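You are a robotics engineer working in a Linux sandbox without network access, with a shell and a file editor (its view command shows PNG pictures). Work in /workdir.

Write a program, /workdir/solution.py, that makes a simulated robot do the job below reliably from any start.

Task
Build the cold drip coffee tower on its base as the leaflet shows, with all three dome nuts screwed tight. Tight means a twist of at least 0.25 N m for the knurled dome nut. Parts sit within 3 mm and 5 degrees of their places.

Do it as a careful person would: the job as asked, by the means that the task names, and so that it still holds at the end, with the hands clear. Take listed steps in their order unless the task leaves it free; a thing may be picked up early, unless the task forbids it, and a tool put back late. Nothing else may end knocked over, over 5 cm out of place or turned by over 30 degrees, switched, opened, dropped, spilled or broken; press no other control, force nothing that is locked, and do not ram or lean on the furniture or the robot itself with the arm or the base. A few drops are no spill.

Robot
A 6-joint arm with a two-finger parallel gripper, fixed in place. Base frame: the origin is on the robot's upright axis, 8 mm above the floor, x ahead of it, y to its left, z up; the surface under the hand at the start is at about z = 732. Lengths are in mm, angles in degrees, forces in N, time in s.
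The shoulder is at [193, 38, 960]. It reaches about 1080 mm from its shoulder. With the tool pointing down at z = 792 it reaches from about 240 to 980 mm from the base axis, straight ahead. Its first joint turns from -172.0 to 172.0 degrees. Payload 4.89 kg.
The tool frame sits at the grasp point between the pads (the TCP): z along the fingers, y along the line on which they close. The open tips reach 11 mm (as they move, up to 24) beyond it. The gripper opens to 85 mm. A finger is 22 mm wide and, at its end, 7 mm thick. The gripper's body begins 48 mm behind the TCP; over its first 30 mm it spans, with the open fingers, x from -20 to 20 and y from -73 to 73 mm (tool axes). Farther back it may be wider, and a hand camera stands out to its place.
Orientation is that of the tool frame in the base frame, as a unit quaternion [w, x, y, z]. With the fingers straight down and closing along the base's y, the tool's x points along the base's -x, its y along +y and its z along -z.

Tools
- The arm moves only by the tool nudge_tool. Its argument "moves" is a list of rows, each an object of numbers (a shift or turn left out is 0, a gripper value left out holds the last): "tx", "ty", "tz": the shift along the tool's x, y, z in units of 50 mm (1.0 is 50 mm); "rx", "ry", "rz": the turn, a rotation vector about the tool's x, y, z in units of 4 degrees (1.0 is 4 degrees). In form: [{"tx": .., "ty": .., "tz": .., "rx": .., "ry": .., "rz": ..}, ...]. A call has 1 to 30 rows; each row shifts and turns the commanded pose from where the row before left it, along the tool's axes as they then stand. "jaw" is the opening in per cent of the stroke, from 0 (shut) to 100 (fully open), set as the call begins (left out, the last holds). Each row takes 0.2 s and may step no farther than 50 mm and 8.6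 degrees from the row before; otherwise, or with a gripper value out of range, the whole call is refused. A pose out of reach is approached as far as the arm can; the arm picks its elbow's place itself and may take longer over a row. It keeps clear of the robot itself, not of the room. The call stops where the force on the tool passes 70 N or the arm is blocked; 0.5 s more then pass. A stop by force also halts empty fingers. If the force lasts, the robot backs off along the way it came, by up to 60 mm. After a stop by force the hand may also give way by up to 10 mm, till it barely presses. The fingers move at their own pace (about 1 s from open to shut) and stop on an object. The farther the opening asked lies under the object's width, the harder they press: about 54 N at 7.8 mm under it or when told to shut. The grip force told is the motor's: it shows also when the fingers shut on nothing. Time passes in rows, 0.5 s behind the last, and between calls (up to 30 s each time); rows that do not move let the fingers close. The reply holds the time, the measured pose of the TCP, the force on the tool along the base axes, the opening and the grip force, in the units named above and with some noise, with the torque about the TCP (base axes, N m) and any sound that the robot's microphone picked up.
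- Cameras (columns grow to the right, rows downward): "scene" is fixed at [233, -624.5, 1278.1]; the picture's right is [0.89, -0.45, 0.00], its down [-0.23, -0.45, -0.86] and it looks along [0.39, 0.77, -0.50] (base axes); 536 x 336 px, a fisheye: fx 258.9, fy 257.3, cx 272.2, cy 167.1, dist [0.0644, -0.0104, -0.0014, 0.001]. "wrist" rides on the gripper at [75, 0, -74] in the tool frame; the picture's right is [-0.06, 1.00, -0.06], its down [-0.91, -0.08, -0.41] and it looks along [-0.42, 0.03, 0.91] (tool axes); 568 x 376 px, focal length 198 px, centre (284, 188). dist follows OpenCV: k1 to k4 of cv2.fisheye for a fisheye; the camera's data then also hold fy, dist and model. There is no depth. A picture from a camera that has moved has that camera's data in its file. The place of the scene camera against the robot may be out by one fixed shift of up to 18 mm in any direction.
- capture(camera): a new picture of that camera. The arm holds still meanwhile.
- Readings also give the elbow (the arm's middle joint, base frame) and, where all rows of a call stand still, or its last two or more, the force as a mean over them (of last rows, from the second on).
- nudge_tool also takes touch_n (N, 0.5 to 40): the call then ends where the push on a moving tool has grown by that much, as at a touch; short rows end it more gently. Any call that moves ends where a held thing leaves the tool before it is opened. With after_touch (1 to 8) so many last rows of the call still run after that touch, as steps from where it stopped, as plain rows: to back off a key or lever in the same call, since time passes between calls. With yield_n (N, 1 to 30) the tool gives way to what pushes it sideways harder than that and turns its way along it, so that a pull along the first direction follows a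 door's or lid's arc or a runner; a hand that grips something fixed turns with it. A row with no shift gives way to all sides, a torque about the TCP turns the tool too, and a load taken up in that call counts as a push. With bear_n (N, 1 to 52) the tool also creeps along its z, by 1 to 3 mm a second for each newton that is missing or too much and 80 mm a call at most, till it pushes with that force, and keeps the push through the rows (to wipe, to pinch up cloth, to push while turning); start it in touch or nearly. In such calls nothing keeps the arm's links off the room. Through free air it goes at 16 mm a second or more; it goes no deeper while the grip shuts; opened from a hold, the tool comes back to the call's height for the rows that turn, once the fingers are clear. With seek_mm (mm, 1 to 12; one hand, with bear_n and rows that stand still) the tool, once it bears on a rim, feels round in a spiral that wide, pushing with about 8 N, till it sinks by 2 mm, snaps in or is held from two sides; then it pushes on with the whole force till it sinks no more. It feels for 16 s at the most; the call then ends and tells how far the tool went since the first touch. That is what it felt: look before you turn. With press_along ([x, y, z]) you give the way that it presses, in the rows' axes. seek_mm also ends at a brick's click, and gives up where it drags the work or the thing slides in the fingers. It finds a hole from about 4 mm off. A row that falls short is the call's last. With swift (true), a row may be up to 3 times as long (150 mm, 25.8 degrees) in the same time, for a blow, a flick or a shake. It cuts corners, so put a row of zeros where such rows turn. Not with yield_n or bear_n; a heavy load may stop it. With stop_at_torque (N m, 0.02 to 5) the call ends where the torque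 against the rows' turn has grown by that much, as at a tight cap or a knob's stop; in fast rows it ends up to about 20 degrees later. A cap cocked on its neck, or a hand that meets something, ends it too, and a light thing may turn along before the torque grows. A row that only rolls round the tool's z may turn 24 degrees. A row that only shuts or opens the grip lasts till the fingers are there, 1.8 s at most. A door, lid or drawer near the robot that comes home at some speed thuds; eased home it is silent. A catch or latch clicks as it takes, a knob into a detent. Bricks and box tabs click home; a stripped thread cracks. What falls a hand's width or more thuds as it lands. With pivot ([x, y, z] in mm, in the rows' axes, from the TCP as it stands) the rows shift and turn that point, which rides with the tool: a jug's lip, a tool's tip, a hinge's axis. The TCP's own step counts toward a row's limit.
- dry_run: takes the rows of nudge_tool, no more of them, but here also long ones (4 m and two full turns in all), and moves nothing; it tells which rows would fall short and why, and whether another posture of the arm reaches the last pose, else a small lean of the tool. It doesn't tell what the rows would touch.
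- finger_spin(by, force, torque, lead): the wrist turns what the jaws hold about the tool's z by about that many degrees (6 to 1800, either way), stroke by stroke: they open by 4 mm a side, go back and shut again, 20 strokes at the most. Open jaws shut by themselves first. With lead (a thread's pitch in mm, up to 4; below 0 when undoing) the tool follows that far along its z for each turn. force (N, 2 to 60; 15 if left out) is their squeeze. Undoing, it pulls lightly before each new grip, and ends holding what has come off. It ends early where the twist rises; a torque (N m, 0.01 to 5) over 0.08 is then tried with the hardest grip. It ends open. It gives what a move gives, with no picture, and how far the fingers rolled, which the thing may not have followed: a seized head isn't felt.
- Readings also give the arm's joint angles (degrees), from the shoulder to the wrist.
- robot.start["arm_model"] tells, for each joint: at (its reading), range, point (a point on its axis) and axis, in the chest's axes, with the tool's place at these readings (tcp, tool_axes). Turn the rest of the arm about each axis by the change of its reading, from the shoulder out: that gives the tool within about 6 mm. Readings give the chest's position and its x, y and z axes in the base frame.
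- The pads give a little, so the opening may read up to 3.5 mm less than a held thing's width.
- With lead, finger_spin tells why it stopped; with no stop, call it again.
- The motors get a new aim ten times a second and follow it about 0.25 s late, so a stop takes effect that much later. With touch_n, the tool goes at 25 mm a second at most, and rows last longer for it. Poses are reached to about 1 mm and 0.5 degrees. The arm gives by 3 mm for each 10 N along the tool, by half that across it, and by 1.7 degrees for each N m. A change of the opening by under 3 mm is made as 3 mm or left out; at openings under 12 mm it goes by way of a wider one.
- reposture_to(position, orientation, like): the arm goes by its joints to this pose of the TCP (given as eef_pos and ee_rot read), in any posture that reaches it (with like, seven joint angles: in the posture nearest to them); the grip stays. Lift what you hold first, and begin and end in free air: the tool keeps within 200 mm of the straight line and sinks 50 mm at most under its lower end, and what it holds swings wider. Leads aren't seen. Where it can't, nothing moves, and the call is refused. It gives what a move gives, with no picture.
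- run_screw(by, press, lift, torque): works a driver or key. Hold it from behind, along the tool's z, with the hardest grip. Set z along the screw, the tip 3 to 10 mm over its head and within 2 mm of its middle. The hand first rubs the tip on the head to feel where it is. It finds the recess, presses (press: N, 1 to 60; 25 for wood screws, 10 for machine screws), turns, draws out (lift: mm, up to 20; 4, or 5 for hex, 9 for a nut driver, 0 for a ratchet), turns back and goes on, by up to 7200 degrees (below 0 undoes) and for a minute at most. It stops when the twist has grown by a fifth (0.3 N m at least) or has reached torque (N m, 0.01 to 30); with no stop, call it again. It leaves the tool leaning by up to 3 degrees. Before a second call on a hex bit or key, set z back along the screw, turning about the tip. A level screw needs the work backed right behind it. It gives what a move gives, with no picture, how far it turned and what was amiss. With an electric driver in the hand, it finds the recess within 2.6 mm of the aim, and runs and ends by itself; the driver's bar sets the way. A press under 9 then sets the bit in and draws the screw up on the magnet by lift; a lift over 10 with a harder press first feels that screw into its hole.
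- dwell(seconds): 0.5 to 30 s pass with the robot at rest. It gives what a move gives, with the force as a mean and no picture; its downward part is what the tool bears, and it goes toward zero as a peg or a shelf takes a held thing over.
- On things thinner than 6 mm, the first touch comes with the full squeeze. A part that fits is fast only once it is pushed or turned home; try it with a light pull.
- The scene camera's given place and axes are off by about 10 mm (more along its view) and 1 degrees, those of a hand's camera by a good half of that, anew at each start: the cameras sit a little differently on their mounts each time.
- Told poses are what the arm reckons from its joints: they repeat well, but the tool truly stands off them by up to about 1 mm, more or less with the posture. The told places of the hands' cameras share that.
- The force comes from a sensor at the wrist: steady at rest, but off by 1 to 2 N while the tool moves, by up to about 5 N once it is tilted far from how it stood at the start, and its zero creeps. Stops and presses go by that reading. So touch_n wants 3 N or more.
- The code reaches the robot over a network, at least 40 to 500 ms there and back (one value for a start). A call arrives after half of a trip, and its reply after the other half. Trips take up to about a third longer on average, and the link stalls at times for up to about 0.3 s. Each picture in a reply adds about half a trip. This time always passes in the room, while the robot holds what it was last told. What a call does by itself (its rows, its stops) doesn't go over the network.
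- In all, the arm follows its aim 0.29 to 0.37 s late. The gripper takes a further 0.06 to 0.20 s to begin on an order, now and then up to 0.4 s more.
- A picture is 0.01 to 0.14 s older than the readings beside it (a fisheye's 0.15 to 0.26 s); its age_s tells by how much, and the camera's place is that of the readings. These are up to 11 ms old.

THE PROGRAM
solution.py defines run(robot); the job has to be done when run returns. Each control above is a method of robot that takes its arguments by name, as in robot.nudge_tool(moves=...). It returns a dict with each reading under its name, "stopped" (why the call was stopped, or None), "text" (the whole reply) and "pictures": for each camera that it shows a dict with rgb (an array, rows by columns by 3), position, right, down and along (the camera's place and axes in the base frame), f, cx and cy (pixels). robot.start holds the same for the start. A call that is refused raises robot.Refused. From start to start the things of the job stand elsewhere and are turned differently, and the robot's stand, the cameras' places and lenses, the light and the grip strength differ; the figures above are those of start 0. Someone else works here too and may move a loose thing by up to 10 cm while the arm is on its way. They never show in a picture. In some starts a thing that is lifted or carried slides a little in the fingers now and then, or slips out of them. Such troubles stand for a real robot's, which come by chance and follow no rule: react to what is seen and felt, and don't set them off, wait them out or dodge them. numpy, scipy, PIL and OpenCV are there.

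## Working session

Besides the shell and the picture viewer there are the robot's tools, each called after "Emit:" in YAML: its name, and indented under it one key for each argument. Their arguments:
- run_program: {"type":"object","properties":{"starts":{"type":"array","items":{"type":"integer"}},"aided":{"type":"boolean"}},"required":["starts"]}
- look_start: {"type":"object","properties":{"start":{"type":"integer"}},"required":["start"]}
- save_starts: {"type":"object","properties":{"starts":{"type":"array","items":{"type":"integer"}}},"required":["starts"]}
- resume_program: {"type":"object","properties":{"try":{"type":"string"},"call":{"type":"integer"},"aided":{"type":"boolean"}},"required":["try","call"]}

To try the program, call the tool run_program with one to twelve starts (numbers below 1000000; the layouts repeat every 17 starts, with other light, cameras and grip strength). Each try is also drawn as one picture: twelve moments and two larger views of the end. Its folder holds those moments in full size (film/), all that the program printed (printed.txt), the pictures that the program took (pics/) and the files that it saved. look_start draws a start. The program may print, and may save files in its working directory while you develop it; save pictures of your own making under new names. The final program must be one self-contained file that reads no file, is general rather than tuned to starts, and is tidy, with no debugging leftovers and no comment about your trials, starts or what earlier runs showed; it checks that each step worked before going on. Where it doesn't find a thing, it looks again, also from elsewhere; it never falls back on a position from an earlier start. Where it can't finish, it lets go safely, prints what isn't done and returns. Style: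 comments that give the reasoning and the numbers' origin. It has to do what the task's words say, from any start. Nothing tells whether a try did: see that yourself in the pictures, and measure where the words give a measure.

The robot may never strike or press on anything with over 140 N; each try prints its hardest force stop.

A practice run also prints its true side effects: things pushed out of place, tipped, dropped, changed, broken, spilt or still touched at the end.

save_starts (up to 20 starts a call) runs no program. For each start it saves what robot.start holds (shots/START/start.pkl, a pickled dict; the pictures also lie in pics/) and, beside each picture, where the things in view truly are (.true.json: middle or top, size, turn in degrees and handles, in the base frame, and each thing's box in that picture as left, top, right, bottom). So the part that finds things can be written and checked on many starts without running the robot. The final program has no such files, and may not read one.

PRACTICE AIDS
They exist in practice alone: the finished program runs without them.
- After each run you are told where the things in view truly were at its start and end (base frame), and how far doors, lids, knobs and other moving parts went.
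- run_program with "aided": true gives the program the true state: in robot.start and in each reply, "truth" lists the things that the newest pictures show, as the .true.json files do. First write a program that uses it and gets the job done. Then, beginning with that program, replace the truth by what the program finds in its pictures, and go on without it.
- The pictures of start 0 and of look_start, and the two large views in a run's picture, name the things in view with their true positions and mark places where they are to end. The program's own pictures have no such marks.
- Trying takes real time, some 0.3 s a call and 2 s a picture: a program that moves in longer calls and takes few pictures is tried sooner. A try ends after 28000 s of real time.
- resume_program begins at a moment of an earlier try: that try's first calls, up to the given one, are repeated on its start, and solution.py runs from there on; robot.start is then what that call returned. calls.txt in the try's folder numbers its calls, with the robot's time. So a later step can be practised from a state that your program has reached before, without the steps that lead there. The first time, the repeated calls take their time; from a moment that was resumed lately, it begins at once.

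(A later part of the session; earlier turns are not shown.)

Emit:
run_program:
  starts: [152,145,153,151,147,142,148,140,143,146,169]
  aided: true

```text
start 152: the program ran to its end; ended at 1361 s after 590 calls; force stops 0; side effects: none; picture: runs/042_start152/film.png
truly, at the start (base frame, mm): drip flask middle [821.0, -52.0, 766.0], turned -78.0 degrees; tower shelf middle [1075.0, -68.0, 739.0], turned 44.0 degrees; tower shelf middle [960.0, 112.0, 739.0], turned -114.0 degrees; coffee cylinder middle [797.0, -356.0, 761.0], turned 33.0 degrees; ceramic filter middle [860.0, 17.0, 770.0], turned 172.0 degrees; drip spreader middle [955.0, -38.0, 742.0], turned -179.0 degrees; tower pillar middle [691.0, -258.0, 763.0], turned -169.0 degrees; tower pillar middle [985.0, 20.0, 763.0], turned 110.0 degrees; tower pillar middle [882.0, -366.0, 763.0], turned 73.0 degrees; water vessel middle [679.0, -94.0, 770.0], turned 63.0 degrees; tower lid middle [839.0, -273.0, 747.0], turned -68.0 degrees; knurled dome nut middle [742.0, -177.0, 744.0], turned 55.0 degrees; knurled dome nut middle [619.0, -191.0, 744.0], turned -5.0 degrees; knurled dome nut middle [775.0, 56.0, 744.0], turned 73.0 degrees; filter cup middle [543.0, -398.0, 758.0], turned -98.0 degrees; filter press middle [404.0, -387.0, 753.0], turned -123.0 degrees
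truly, at the end (base frame, mm): drip flask middle [863.0, -97.0, 780.0], turned -56.0 degrees; tower shelf middle [850.0, -85.0, 918.0], turned 47.0 degrees; tower shelf middle [859.0, -113.0, 845.0], turned 167.0 degrees; coffee cylinder middle [862.0, -97.0, 845.0], turned 29.0 degrees; drip spreader middle [862.0, -96.0, 877.0], turned 162.0 degrees; tower pillar middle [847.0, -161.0, 882.0], turned 116.0 degrees; tower pillar middle [814.0, -51.0, 882.0], turned 111.0 degrees; water vessel middle [861.0, -97.0, 947.0], turned 63.0 degrees; tower lid middle [861.0, -97.0, 993.0], turned -61.0 degrees; knurled dome nut middle [847.0, -161.0, 935.0], turned 11.0 degrees; knurled dome nut middle [926.0, -77.0, 935.0], turned -34.0 degrees; knurled dome nut middle [814.0, -51.0, 935.0], turned 20.0 degrees; tower base middle [862.0, -97.0, 835.0], turned -73.0 degrees
The tower is built.
built 14 calls 590 pics 159 clock 1361 cpu 110 MB 299

start 145: the program ran to its end; ended at 1264 s after 546 calls; force stops 0; side effects: none; picture: runs/042_start145/film.png
truly, at the start (base frame, mm): drip flask middle [675.0, -129.0, 779.0], turned 66.0 degrees; tower shelf middle [953.0, 75.0, 750.0], turned 30.0 degrees; tower shelf middle [795.0, 240.0, 750.0], turned -15.0 degrees; coffee cylinder middle [559.0, -52.0, 774.0], turned 67.0 degrees; ceramic filter middle [550.0, -215.0, 783.0], turned -105.0 degrees; drip spreader middle [498.0, -144.0, 753.0], turned -56.0 degrees; tower pillar middle [468.0, -86.0, 776.0], turned 128.0 degrees; tower pillar middle [669.0, 142.0, 776.0], turned -94.0 degrees; tower pillar middle [769.0, 110.0, 776.0], turned -42.0 degrees; water vessel middle [687.0, -229.0, 784.0], turned -144.0 degrees; tower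 lid middle [498.0, 4.0, 759.0], turned -14.0 degrees; knurled dome nut middle [558.0, 29.0, 756.0], turned -124.0 degrees; knurled dome nut middle [605.0, -14.0, 756.0], turned -8.0 degrees; knurled dome nut middle [607.0, -139.0, 756.0], turned 49.0 degrees; filter lid middle [366.0, -288.0, 757.0], turned -86.0 degrees; filter cup middle [469.0, -345.0, 767.0], turned -108.0 degrees
truly, at the end (base frame, mm): drip flask middle [804.0, -35.0, 794.0], turned 146.0 degrees; tower shelf middle [809.0, -51.0, 941.0], turned -162.0 degrees; tower shelf middle [816.0, -22.0, 864.0], turned -42.0 degrees; coffee cylinder middle [805.0, -34.0, 864.0], turned 66.0 degrees; drip spreader middle [805.0, -35.0, 897.0], turned -29.0 degrees; tower pillar middle [826.0, -102.0, 902.0], turned 138.0 degrees; tower pillar middle [850.0, 19.0, 902.0], turned -103.0 degrees; tower pillar middle [734.0, -20.0, 902.0], turned -47.0 degrees; water vessel middle [804.0, -36.0, 973.0], turned -121.0 degrees; tower lid middle [804.0, -36.0, 1022.0], turned -6.0 degrees; knurled dome nut middle [734.0, -20.0, 960.0], turned -117.0 degrees; knurled dome nut middle [826.0, -102.0, 960.0], turned -9.0 degrees; knurled dome nut middle [851.0, 19.0, 960.0], turned 74.0 degrees; tower base middle [804.0, -35.0, 853.0], turned -162.0 degrees; drip tower leaflet middle [973.0, -249.0, 879.0], turned -125.0 degrees
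The tower is built.
built 14 calls 546 pics 154 clock 1264 cpu 103 MB 304

start 153: the program ran to its end; ended at 1145 s after 547 calls; force stops 0; side effects: none; picture: runs/042_start153/film.png
truly, at the start (base frame, mm): drip flask middle [621.0, -158.0, 764.0], turned 141.0 degrees; tower shelf middle [1107.0, 70.0, 738.0], turned 38.0 degrees; tower shelf middle [909.0, 151.0, 738.0], turned -104.0 degrees; coffee cylinder middle [784.0, -268.0, 760.0], turned -12.0 degrees; ceramic filter middle [631.0, -227.0, 768.0], turned -36.0 degrees; drip spreader middle [530.0, -142.0, 741.0], turned 33.0 degrees; tower pillar middle [762.0, 86.0, 761.0], turned 111.0 degrees; tower pillar middle [1049.0, -1.0, 761.0], turned -123.0 degrees; tower pillar middle [683.0, -267.0, 761.0], turned 42.0 degrees; water vessel middle [740.0, -191.0, 769.0], turned 141.0 degrees; tower lid middle [777.0, -16.0, 746.0], turned 120.0 degrees; knurled dome nut middle [694.0, 47.0, 743.0], turned -98.0 degrees; knurled dome nut middle [835.0, 226.0, 743.0], turned 14.0 degrees; knurled dome nut middle [658.0, 4.0, 743.0], turned -172.0 degrees; filter lid middle [455.0, -240.0, 745.0], turned -145.0 degrees; filter cup middle [517.0, -318.0, 756.0], turned -163.0 degrees
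truly, at the end (base frame, mm): drip flask middle [879.0, -128.0, 778.0], turned 91.0 degrees; tower shelf middle [888.0, -116.0, 914.0], turned -35.0 degrees; tower shelf middle [885.0, -143.0, 843.0], turned -155.0 degrees; coffee cylinder middle [878.0, -128.0, 843.0], turned -2.0 degrees; drip spreader middle [879.0, -128.0, 873.0], turned 45.0 degrees; tower pillar middle [916.0, -74.0, 878.0], turned 84.0 degrees; tower pillar middle [813.0, -123.0, 878.0], turned -126.0 degrees; tower pillar middle [907.0, -187.0, 878.0], turned 46.0 degrees; water vessel middle [878.0, -129.0, 943.0], turned 145.0 degrees; tower lid middle [878.0, -129.0, 988.0], turned 120.0 degrees; knurled dome nut middle [916.0, -75.0, 931.0], turned -161.0 degrees; knurled dome nut middle [813.0, -122.0, 931.0], turned -81.0 degrees; knurled dome nut middle [906.0, -187.0, 931.0], turned 120.0 degrees; tower base middle [879.0, -128.0, 833.0], turned -155.0 degrees; drip tower leaflet middle [1065.0, -301.0, 857.0], turned -139.0 degrees
The tower is built.
built 14 calls 547 pics 156 clock 1145 cpu 100 MB 301

start 151: the program ran to its end; ended at 2854 s after 1019 calls; force stops 0; side effects: grader nut1 was pushed out of place; picture: runs/042_start151/film.png
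truly, at the start (base frame, mm): drip flask middle [707.0, -221.0, 772.0], turned 138.0 degrees; tower shelf middle [1072.0, 71.0, 743.0], turned -39.0 degrees; tower shelf middle [923.0, 172.0, 743.0], turned -115.0 degrees; coffee cylinder middle [905.0, -357.0, 767.0], turned 128.0 degrees; ceramic filter middle [882.0, 40.0, 777.0], turned 174.0 degrees; drip spreader middle [799.0, -174.0, 746.0], turned -70.0 degrees; tower pillar middle [804.0, 64.0, 769.0], turned 68.0 degrees; tower pillar middle [690.0, -13.0, 769.0], turned -38.0 degrees; tower pillar middle [611.0, -88.0, 769.0], turned -162.0 degrees; water vessel middle [829.0, -259.0, 777.0], turned -37.0 degrees; tower lid middle [662.0, -143.0, 752.0], turned 50.0 degrees; knurled dome nut middle [595.0, -181.0, 749.0], turned 82.0 degrees; knurled dome nut middle [784.0, -11.0, 749.0], turned 20.0 degrees; filter press middle [413.0, -338.0, 757.0], turned -108.0 degrees; filter plate middle [461.0, -464.0, 745.0], turned -87.0 degrees
truly, at the end (base frame, mm): drip flask middle [821.0, -204.0, 787.0], turned 139.0 degrees; tower shelf middle [837.0, -211.0, 936.0], turned -114.0 degrees; tower shelf middle [806.0, -214.0, 858.0], turned 126.0 degrees; coffee cylinder middle [821.0, -204.0, 858.0], turned 67.0 degrees; ceramic filter middle [821.0, -204.0, 871.0], turned 138.0 degrees; drip spreader middle [822.0, -203.0, 891.0], turned -64.0 degrees; tower pillar middle [813.0, -134.0, 897.0], turned 29.0 degrees; tower pillar middle [886.0, -233.0, 897.0], turned -66.0 degrees; tower pillar middle [763.0, -246.0, 897.0], turned 176.0 degrees; water vessel middle [908.0, 179.0, 777.0], turned -6.0 degrees; tower lid middle [662.0, -143.0, 752.0], turned 50.0 degrees; knurled dome nut middle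 [1127.0, -66.0, 749.0], turned 129.0 degrees; knurled dome nut middle [886.0, -234.0, 954.0], turned 64.0 degrees; knurled dome nut middle [763.0, -247.0, 954.0], turned -27.0 degrees; thumb nut middle [813.0, -134.0, 950.0], turned 42.0 degrees; tower base middle [820.0, -205.0, 847.0], turned -114.0 degrees
Setback: the drip spreader is not where it was seen
Setback: stopped on the way: stopped in row 7: the held thing left the tool; the commanded pose is now the measured one
Setback: the dome nut does not sit in its place
Setback: the dome nut does not sit in its place
Setback: the dome nut does not sit in its place
Setback: the dome nut does not sit in its place
Setback: the dome nut does not sit in its place
Not done: the dome nut is not built in; the water vessel is not built in; the lid is not built in
built 11 calls 1019 pics 282 clock 2854 cpu 295 MB 300

start 147: the program ran to its end; ended at 1442 s after 644 calls; force stops 0; side effects: none; picture: runs/042_start147/film.png
truly, at the start (base frame, mm): drip flask middle [795.0, -220.0, 774.0], turned 17.0 degrees; tower shelf middle [1077.0, -17.0, 747.0], turned 70.0 degrees; tower shelf middle [959.0, 98.0, 747.0], turned -121.0 degrees; coffee cylinder middle [881.0, -321.0, 769.0], turned 131.0 degrees; ceramic filter middle [699.0, -77.0, 778.0], turned -69.0 degrees; drip spreader middle [648.0, -221.0, 750.0], turned -119.0 degrees; tower pillar middle [889.0, 181.0, 771.0], turned 61.0 degrees; tower pillar middle [747.0, -121.0, 771.0], turned 162.0 degrees; tower pillar middle [906.0, -12.0, 771.0], turned 37.0 degrees; water vessel middle [683.0, -333.0, 779.0], turned -118.0 degrees; tower lid middle [830.0, 56.0, 755.0], turned 177.0 degrees; knurled dome nut middle [680.0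, -179.0, 752.0], turned -143.0 degrees; knurled dome nut middle [826.0, -99.0, 752.0], turned -89.0 degrees; filter lid middle [516.0, -285.0, 754.0], turned -81.0 degrees; filter press middle [464.0, -405.0, 760.0], turned -125.0 degrees; filter cup middle [571.0, -405.0, 765.0], turned -163.0 degrees
truly, at the end (base frame, mm): drip flask middle [838.0, -210.0, 789.0], turned -9.0 degrees; tower shelf middle [840.0, -196.0, 928.0], turned -9.0 degrees; tower shelf middle [850.0, -221.0, 855.0], turned -129.0 degrees; coffee cylinder middle [837.0, -211.0, 855.0], turned 163.0 degrees; drip spreader middle [837.0, -211.0, 887.0], turned -173.0 degrees; tower pillar middle [849.0, -145.0, 892.0], turned 15.0 degrees; tower pillar middle [775.0, -235.0, 892.0], turned 3.0 degrees; water vessel middle [838.0, -211.0, 959.0], turned -105.0 degrees; tower lid middle [837.0, -211.0, 1005.0], turned 153.0 degrees; knurled dome nut middle [890.0, -254.0, 946.0], turned -126.0 degrees; knurled dome nut middle [775.0, -235.0, 946.0], turned -24.0 degrees; knurled dome nut middle [849.0, -145.0, 946.0], turned -148.0 degrees; tower base middle [838.0, -211.0, 845.0], turned -129.0 degrees; drip tower leaflet middle [1151.0, -266.0, 876.0], turned -126.0 degrees
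Setback: the flask has slid back onto the bench
The tower is built.
built 14 calls 644 pics 183 clock 1442 cpu 134 MB 301

start 142: the program ran to its end; ended at 1709 s after 698 calls; force stops 0; side effects: none; picture: runs/042_start142/film.png
truly, at the start (base frame, mm): drip flask middle [711.0, -183.0, 777.0], turned -153.0 degrees; tower shelf middle [1065.0, 126.0, 750.0], turned -158.0 degrees; tower shelf middle [893.0, 177.0, 750.0], turned -123.0 degrees; coffee cylinder middle [795.0, 97.0, 772.0], turned 19.0 degrees; ceramic filter middle [763.0, -244.0, 781.0], turned 63.0 degrees; drip spreader middle [874.0, -196.0, 753.0], turned 63.0 degrees; tower pillar middle [858.0, 288.0, 774.0], turned -98.0 degrees; tower pillar middle [680.0, -65.0, 774.0], turned 84.0 degrees; tower pillar middle [762.0, 149.0, 774.0], turned -39.0 degrees; water vessel middle [939.0, -374.0, 782.0], turned -21.0 degrees; tower lid middle [613.0, -128.0, 758.0], turned -4.0 degrees; knurled dome nut middle [693.0, 15.0, 755.0], turned -53.0 degrees; knurled dome nut middle [751.0, -119.0, 755.0], turned 10.0 degrees; knurled dome nut middle [847.0, 51.0, 755.0], turned 46.0 degrees; filter lid middle [570.0, -242.0, 757.0], turned -94.0 degrees; tower base middle [907.0, -63.0, 846.0], turned -171.0 degrees
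truly, at the end (base frame, mm): drip flask middle [910.0, -71.0, 791.0], turned -50.0 degrees; tower shelf middle [921.0, -81.0, 929.0], turned -131.0 degrees; tower shelf middle [922.0, -80.0, 857.0], turned -131.0 degrees; coffee cylinder middle [910.0, -69.0, 857.0], turned 43.0 degrees; ceramic filter middle [910.0, -69.0, 869.0], turned 124.0 degrees; drip spreader middle [911.0, -69.0, 888.0], turned 65.0 degrees; tower pillar middle [959.0, -114.0, 893.0], turned -90.0 degrees; tower pillar middle [922.0, -5.0, 893.0], turned 133.0 degrees; tower pillar middle [846.0, -92.0, 893.0], turned -6.0 degrees; water vessel middle [939.0, -374.0, 782.0], turned -21.0 degrees; tower lid middle [613.0, -128.0, 758.0], turned -4.0 degrees; knurled dome nut middle [698.0, 23.0, 756.0], turned -177.0 degrees; knurled dome nut middle [922.0, -5.0, 946.0], turned 40.0 degrees; knurled dome nut middle [959.0, -114.0, 950.0], turned -118.0 degrees; tower base middle [909.0, -70.0, 846.0], turned -131.0 degrees; drip tower leaflet middle [1167.0, -153.0, 877.0], turned -121.0 degrees
Setback: stopped on the way: stopped in row 5: the held thing left the tool; the commanded pose is now the measured one
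Setback: the fingers have lost the nut
Setback: something is in the way of the dome nut
Setback: something is in the way of the dome nut
Setback: something is in the way of the dome nut
Setback: something is in the way of the dome nut
Setback: something is in the way of the dome nut
Not done: the dome nut is not built in; the dome nut is not built in; the water vessel is not built in; the lid is not built in
built 10 calls 698 pics 252 clock 1708 cpu 259 MB 305

start 148: the program ran to its end; ended at 1461 s after 619 calls; force stops 0; side effects: none; picture: runs/042_start148/film.png
truly, at the start (base frame, mm): drip flask middle [793.0, 2.0, 769.0], turned -34.0 degrees; tower shelf middle [1069.0, 41.0, 744.0], turned -114.0 degrees; tower shelf middle [862.0, 119.0, 744.0], turned -120.0 degrees; coffee cylinder middle [767.0, -188.0, 764.0], turned 43.0 degrees; ceramic filter middle [563.0, -198.0, 773.0], turned -144.0 degrees; drip spreader middle [990.0, 183.0, 747.0], turned -160.0 degrees; tower pillar middle [923.0, 215.0, 766.0], turned 114.0 degrees; tower pillar middle [640.0, -114.0, 766.0], turned -35.0 degrees; tower pillar middle [743.0, 104.0, 766.0], turned -160.0 degrees; water vessel middle [659.0, -38.0, 773.0], turned -46.0 degrees; tower lid middle [677.0, -165.0, 751.0], turned 84.0 degrees; knurled dome nut middle [802.0, -256.0, 749.0], turned 80.0 degrees; knurled dome nut middle [921.0, 24.0, 749.0], turned -153.0 degrees; knurled dome nut middle [581.0, -101.0, 749.0], turned 166.0 degrees; filter lid middle [490.0, -373.0, 753.0], turned -163.0 degrees; filter cup middle [572.0, -416.0, 765.0], turned 179.0 degrees
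truly, at the end (base frame, mm): drip flask middle [887.0, -105.0, 782.0], turned -81.0 degrees; tower shelf middle [896.0, -117.0, 909.0], turned -142.0 degrees; tower shelf middle [896.0, -117.0, 842.0], turned -142.0 degrees; coffee cylinder middle [887.0, -105.0, 842.0], turned 16.0 degrees; ceramic filter middle [887.0, -105.0, 853.0], turned -137.0 degrees; drip spreader middle [887.0, -104.0, 871.0], turned -162.0 degrees; tower pillar middle [826.0, -114.0, 875.0], turned -15.0 degrees; tower pillar middle [909.0, -48.0, 875.0], turned -176.0 degrees; water vessel middle [887.0, -106.0, 936.0], turned -49.0 degrees; tower lid middle [887.0, -106.0, 978.0], turned 92.0 degrees; knurled dome nut middle [909.0, -49.0, 924.0], turned -167.0 degrees; knurled dome nut middle [826.0, -114.0, 925.0], turned -94.0 degrees; knurled dome nut middle [923.0, -154.0, 924.0], turned -92.0 degrees; tower base middle [886.0, -105.0, 833.0], turned -142.0 degrees; drip tower leaflet middle [1104.0, -233.0, 873.0], turned -121.0 degrees
Setback: stopped on the way: stopped in row 5: the held thing left the tool; the commanded pose is now the measured one
The tower is built.
built 14 calls 619 pics 182 clock 1460 cpu 139 MB 302

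start 140: the program ran to its end; ended at 1265 s after 590 calls; force stops 0; side effects: none; picture: runs/042_start140/film.png
truly, at the start (base frame, mm): drip flask middle [838.0, -167.0, 767.0], turned -101.0 degrees; tower shelf middle [1014.0, 215.0, 739.0], turned -135.0 degrees; tower shelf middle [836.0, 292.0, 739.0], turned -3.0 degrees; coffee cylinder middle [906.0, -193.0, 761.0], turned -160.0 degrees; ceramic filter middle [815.0, 148.0, 771.0], turned 116.0 degrees; drip spreader middle [768.0, -224.0, 742.0], turned 49.0 degrees; tower pillar middle [788.0, -50.0, 764.0], turned -140.0 degrees; tower pillar middle [672.0, -97.0, 764.0], turned -173.0 degrees; tower pillar middle [624.0, -49.0, 764.0], turned 121.0 degrees; water vessel middle [731.0, 29.0, 771.0], turned -44.0 degrees; tower lid middle [637.0, -191.0, 747.0], turned -79.0 degrees; knurled dome nut middle [752.0, 155.0, 744.0], turned -108.0 degrees; knurled dome nut middle [817.0, 82.0, 744.0], turned 78.0 degrees; knurled dome nut middle [588.0, -67.0, 744.0], turned 7.0 degrees
truly, at the end (base frame, mm): drip flask middle [886.0, -21.0, 781.0], turned -156.0 degrees; tower shelf middle [893.0, -35.0, 920.0], turned -157.0 degrees; tower shelf middle [897.0, -7.0, 847.0], turned -36.0 degrees; coffee cylinder middle [888.0, -21.0, 847.0], turned -154.0 degrees; ceramic filter middle [888.0, -21.0, 859.0], turned 88.0 degrees; drip spreader middle [888.0, -22.0, 878.0], turned 55.0 degrees; tower pillar middle [820.0, -12.0, 883.0], turned -150.0 degrees; tower pillar middle [913.0, -81.0, 883.0], turned -174.0 degrees; tower pillar middle [927.0, 34.0, 883.0], turned 116.0 degrees; water vessel middle [887.0, -20.0, 950.0], turned -49.0 degrees; tower lid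 middle [887.0, -20.0, 996.0], turned -61.0 degrees; knurled dome nut middle [926.0, 34.0, 938.0], turned 172.0 degrees; knurled dome nut middle [820.0, -13.0, 938.0], turned 26.0 degrees; knurled dome nut middle [913.0, -82.0, 938.0], turned -79.0 degrees; tower base middle [887.0, -20.0, 837.0], turned -156.0 degrees; drip tower leaflet middle [1175.0, -38.0, 860.0], turned -116.0 degrees
The tower is built.
built 14 calls 590 pics 160 clock 1265 cpu 109 MB 303

start 143: the program ran to its end; ended at 1183 s after 564 calls; force stops 0; side effects: none; picture: runs/042_start143/film.png
truly, at the start (base frame, mm): drip flask middle [778.0, -195.0, 776.0], turned 127.0 degrees; tower shelf middle [986.0, 175.0, 750.0], turned 72.0 degrees; tower shelf middle [830.0, 245.0, 750.0], turned 163.0 degrees; coffee cylinder middle [661.0, -242.0, 771.0], turned 118.0 degrees; ceramic filter middle [516.0, -113.0, 779.0], turned -73.0 degrees; drip spreader middle [553.0, -152.0, 753.0], turned -23.0 degrees; tower pillar middle [768.0, 72.0, 773.0], turned 104.0 degrees; tower pillar middle [578.0, -28.0, 773.0], turned -1.0 degrees; tower pillar middle [753.0, 156.0, 773.0], turned -82.0 degrees; water vessel middle [632.0, 32.0, 780.0], turned -122.0 degrees; tower lid middle [695.0, -131.0, 758.0], turned -73.0 degrees; knurled dome nut middle [682.0, 154.0, 755.0], turned 70.0 degrees; knurled dome nut middle [848.0, 111.0, 755.0], turned 161.0 degrees; knurled dome nut middle [633.0, -79.0, 755.0], turned 28.0 degrees; tower base middle [814.0, -69.0, 839.0], turned -111.0 degrees; filter lid middle [463.0, -255.0, 759.0], turned -106.0 degrees
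truly, at the end (base frame, mm): drip flask middle [842.0, -35.0, 789.0], turned 88.0 degrees; tower shelf middle [849.0, -22.0, 916.0], turned -29.0 degrees; tower shelf middle [827.0, -36.0, 849.0], turned 92.0 degrees; coffee cylinder middle [842.0, -35.0, 849.0], turned 85.0 degrees; drip spreader middle [842.0, -35.0, 878.0], turned -60.0 degrees; tower pillar middle [871.0, 18.0, 882.0], turned 63.0 degrees; tower pillar middle [781.0, -37.0, 882.0], turned -50.0 degrees; tower pillar middle [873.0, -88.0, 882.0], turned -139.0 degrees; water vessel middle [842.0, -35.0, 943.0], turned -128.0 degrees; tower lid middle [842.0, -36.0, 985.0], turned -65.0 degrees; knurled dome nut middle [871.0, 18.0, 932.0], turned -55.0 degrees; knurled dome nut middle [780.0, -37.0, 932.0], turned 35.0 degrees; knurled dome nut middle [873.0, -88.0, 932.0], turned -117.0 degrees; tower base middle [842.0, -36.0, 839.0], turned -149.0 degrees; drip tower leaflet middle [1039.0, -170.0, 888.0], turned -120.0 degrees
The tower is built.
built 14 calls 564 pics 157 clock 1182 cpu 105 MB 297

start 146: the program ran to its end; ended at 1267 s after 550 calls; force stops 0; side effects: none; picture: runs/042_start146/film.png
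truly, at the start (base frame, mm): drip flask middle [667.0, -35.0, 772.0], turned 131.0 degrees; tower shelf middle [947.0, 170.0, 746.0], turned -132.0 degrees; tower shelf middle [800.0, 307.0, 746.0], turned -73.0 degrees; coffee cylinder middle [648.0, -200.0, 767.0], turned 56.0 degrees; ceramic filter middle [796.0, -155.0, 775.0], turned -160.0 degrees; drip spreader middle [668.0, 150.0, 749.0], turned -24.0 degrees; tower pillar middle [545.0, -6.0, 769.0], turned -155.0 degrees; tower pillar middle [524.0, 37.0, 769.0], turned 62.0 degrees; tower pillar middle [772.0, 170.0, 769.0], turned -62.0 degrees; water vessel middle [629.0, 73.0, 776.0], turned 26.0 degrees; tower lid middle [532.0, -71.0, 753.0], turned -179.0 degrees; knurled dome nut middle [692.0, -111.0, 751.0], turned -146.0 degrees; knurled dome nut middle [724.0, 158.0, 751.0], turned 114.0 degrees; knurled dome nut middle [564.0, -161.0, 751.0], turned 23.0 degrees; tower base middle [845.0, 17.0, 837.0], turned -68.0 degrees; filter cup middle [530.0, -235.0, 767.0], turned -81.0 degrees
truly, at the end (base frame, mm): drip flask middle [847.0, 17.0, 785.0], turned 162.0 degrees; tower shelf middle [844.0, 2.0, 916.0], turned 172.0 degrees; tower shelf middle [861.0, 23.0, 847.0], turned -68.0 degrees; coffee cylinder middle [847.0, 17.0, 847.0], turned 102.0 degrees; drip spreader middle [847.0, 17.0, 877.0], turned -16.0 degrees; tower pillar middle [837.0, -46.0, 881.0], turned -138.0 degrees; tower pillar middle [796.0, 55.0, 881.0], turned 69.0 degrees; water vessel middle [847.0, 17.0, 944.0], turned 27.0 degrees; tower lid middle [847.0, 17.0, 987.0], turned -159.0 degrees; knurled dome nut middle [904.0, 41.0, 932.0], turned 131.0 degrees; knurled dome nut middle [796.0, 55.0,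 932.0], turned 0.0 degrees; knurled dome nut middle [838.0, -46.0, 932.0], turned -70.0 degrees; tower base middle [846.0, 17.0, 837.0], turned -68.0 degrees; drip tower leaflet middle [1025.0, -142.0, 881.0], turned -116.0 degrees
The tower is built.
built 14 calls 550 pics 154 clock 1267 cpu 99 MB 302

start 169: the program ran to its end; ended at 1215 s after 569 calls; force stops 0; side effects: none; picture: runs/042_start169/film.png
truly, at the start (base frame, mm): drip flask middle [821.0, -52.0, 766.0], turned -78.0 degrees; tower shelf middle [1075.0, -68.0, 739.0], turned 44.0 degrees; tower shelf middle [960.0, 112.0, 739.0], turned -114.0 degrees; coffee cylinder middle [797.0, -356.0, 761.0], turned 33.0 degrees; ceramic filter middle [860.0, 17.0, 770.0], turned 172.0 degrees; drip spreader middle [955.0, -38.0, 742.0], turned -179.0 degrees; tower pillar middle [691.0, -258.0, 763.0], turned -169.0 degrees; tower pillar middle [985.0, 20.0, 763.0], turned 110.0 degrees; tower pillar middle [882.0, -366.0, 763.0], turned 73.0 degrees; water vessel middle [679.0, -94.0, 770.0], turned 63.0 degrees; tower lid middle [839.0, -273.0, 747.0], turned -68.0 degrees; knurled dome nut middle [742.0, -177.0, 744.0], turned 55.0 degrees; knurled dome nut middle [619.0, -191.0, 744.0], turned -5.0 degrees; knurled dome nut middle [775.0, 56.0, 744.0], turned 73.0 degrees; filter press middle [404.0, -387.0, 753.0], turned -123.0 degrees; filter lid middle [508.0, -299.0, 747.0], turned -94.0 degrees
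truly, at the end (base frame, mm): drip flask middle [860.0, -123.0, 780.0], turned -50.0 degrees; tower shelf middle [857.0, -138.0, 918.0], turned 174.0 degrees; tower shelf middle [858.0, -137.0, 845.0], turned 174.0 degrees; coffee cylinder middle [859.0, -121.0, 845.0], turned 40.0 degrees; drip spreader middle [858.0, -121.0, 877.0], turned -173.0 degrees; tower pillar middle [920.0, -95.0, 882.0], turned -127.0 degrees; tower pillar middle [853.0, -187.0, 882.0], turned 123.0 degrees; tower pillar middle [805.0, -83.0, 882.0], turned 110.0 degrees; water vessel middle [859.0, -122.0, 947.0], turned 70.0 degrees; tower lid middle [859.0, -123.0, 993.0], turned -35.0 degrees; knurled dome nut middle [853.0, -188.0, 935.0], turned 8.0 degrees; knurled dome nut middle [920.0, -95.0, 935.0], turned -36.0 degrees; knurled dome nut middle [805.0, -83.0, 935.0], turned 18.0 degrees; tower base middle [859.0, -122.0, 835.0], turned -66.0 degrees; drip tower leaflet middle [1125.0, -317.0, 859.0], turned -122.0 degrees
The tower is built.
built 14 calls 569 pics 155 clock 1215 cpu 102 MB 303
```

```bash
cd /workdir && wc -l src/*.py && grep '!!' runs/042_start151/log.txt | cut -c1-220; echo; grep '!!' runs/042_start142/log.txt | cut -c1-220; cat lg.sh
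```

```text
   230 src/a_shapes.py
   390 src/b_vision.py
   200 src/c_arm.py
   575 src/d_job.py
   505 src/e_work.py
    99 src/z_dev.py
  1999 total
[c153 p57 t347] !! locate Setback: the drip spreader is not where it was seen
[c153 p57 t347] !! take Setback: the drip spreader is not where it was seen
[c153 p57 t347] !! add_part Setback: the drip spreader is not where it was seen
[c513 p159 t1221] !! put Setback: stopped on the way: stopped in row 7: the held thing left the tool; the commanded pose is now the measured one
[c513 p159 t1221] !! add_part Setback: stopped on the way: stopped in row 7: the held thing left the tool; the commanded pose is now the measured one
[c643 p197 t1610] !! add_part Setback: the dome nut does not sit in its place
[c736 p218 t1912] !! add_part Setback: the dome nut does not sit in its place
[c830 p239 t2220] !! add_part Setback: the dome nut does not sit in its place
[c923 p260 t2534] !! add_part Setback: the dome nut does not sit in its place
[c1018 p281 t2846] !! add_part Setback: the dome nut does not sit in its place

[c321 p113 t688] !! put Setback: stopped on the way: stopped in row 5: the held thing left the tool; the commanded pose is now the measured one
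[c321 p113 t688] !! add_part Setback: stopped on the way: stopped in row 5: the held thing left the tool; the commanded pose is now the measured one
[c482 p156 t1116] !! screw_down Setback: the fingers have lost the nut
[c482 p156 t1116] !! add_part Setback: the fingers have lost the nut
[c525 p175 t1231] !! screw_down Setback: something is in the way of the dome nut
[c525 p175 t1231] !! add_part Setback: something is in the way of the dome nut
[c568 p194 t1351] !! screw_down Setback: something is in the way of the dome nut
[c568 p194 t1351] !! add_part Setback: something is in the way of the dome nut
[c611 p213 t1466] !! screw_down Setback: something is in the way of the dome nut
[c611 p213 t1466] !! add_part Setback: something is in the way of the dome nut
[c654 p232 t1588] !! screw_down Setback: something is in the way of the dome nut
[c654 p232 t1588] !! add_part Setback: something is in the way of the dome nut
[c697 p251 t1706] !! screw_down Setback: something is in the way of the dome nut
[c697 p251 t1706] !! add_part Setback: something is in the way of the dome nut
#!/bin/bash
# lg.sh RUN FROMCALL TOCALL [width]
awk -v a=$2 -v b=$3 '{c=substr($1,3)+0} /^\[c/{on=(c>=a&&c<=b)} on' /workdir/runs/$1/log.txt | sed 's/nudge_tool //; s/    \. //; s/=> None//; s/stop_at_torque/sat/; s/swift=0.0//; s/stopped in row \([0-9]*\): the torque.*/TORQ \1/; s/stopped in row \([0-9]*\): the force on the tool changed.*/TOUCH \1/; s/  */ /g; s/, / /g' | cut -c1-${4:-170}
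```

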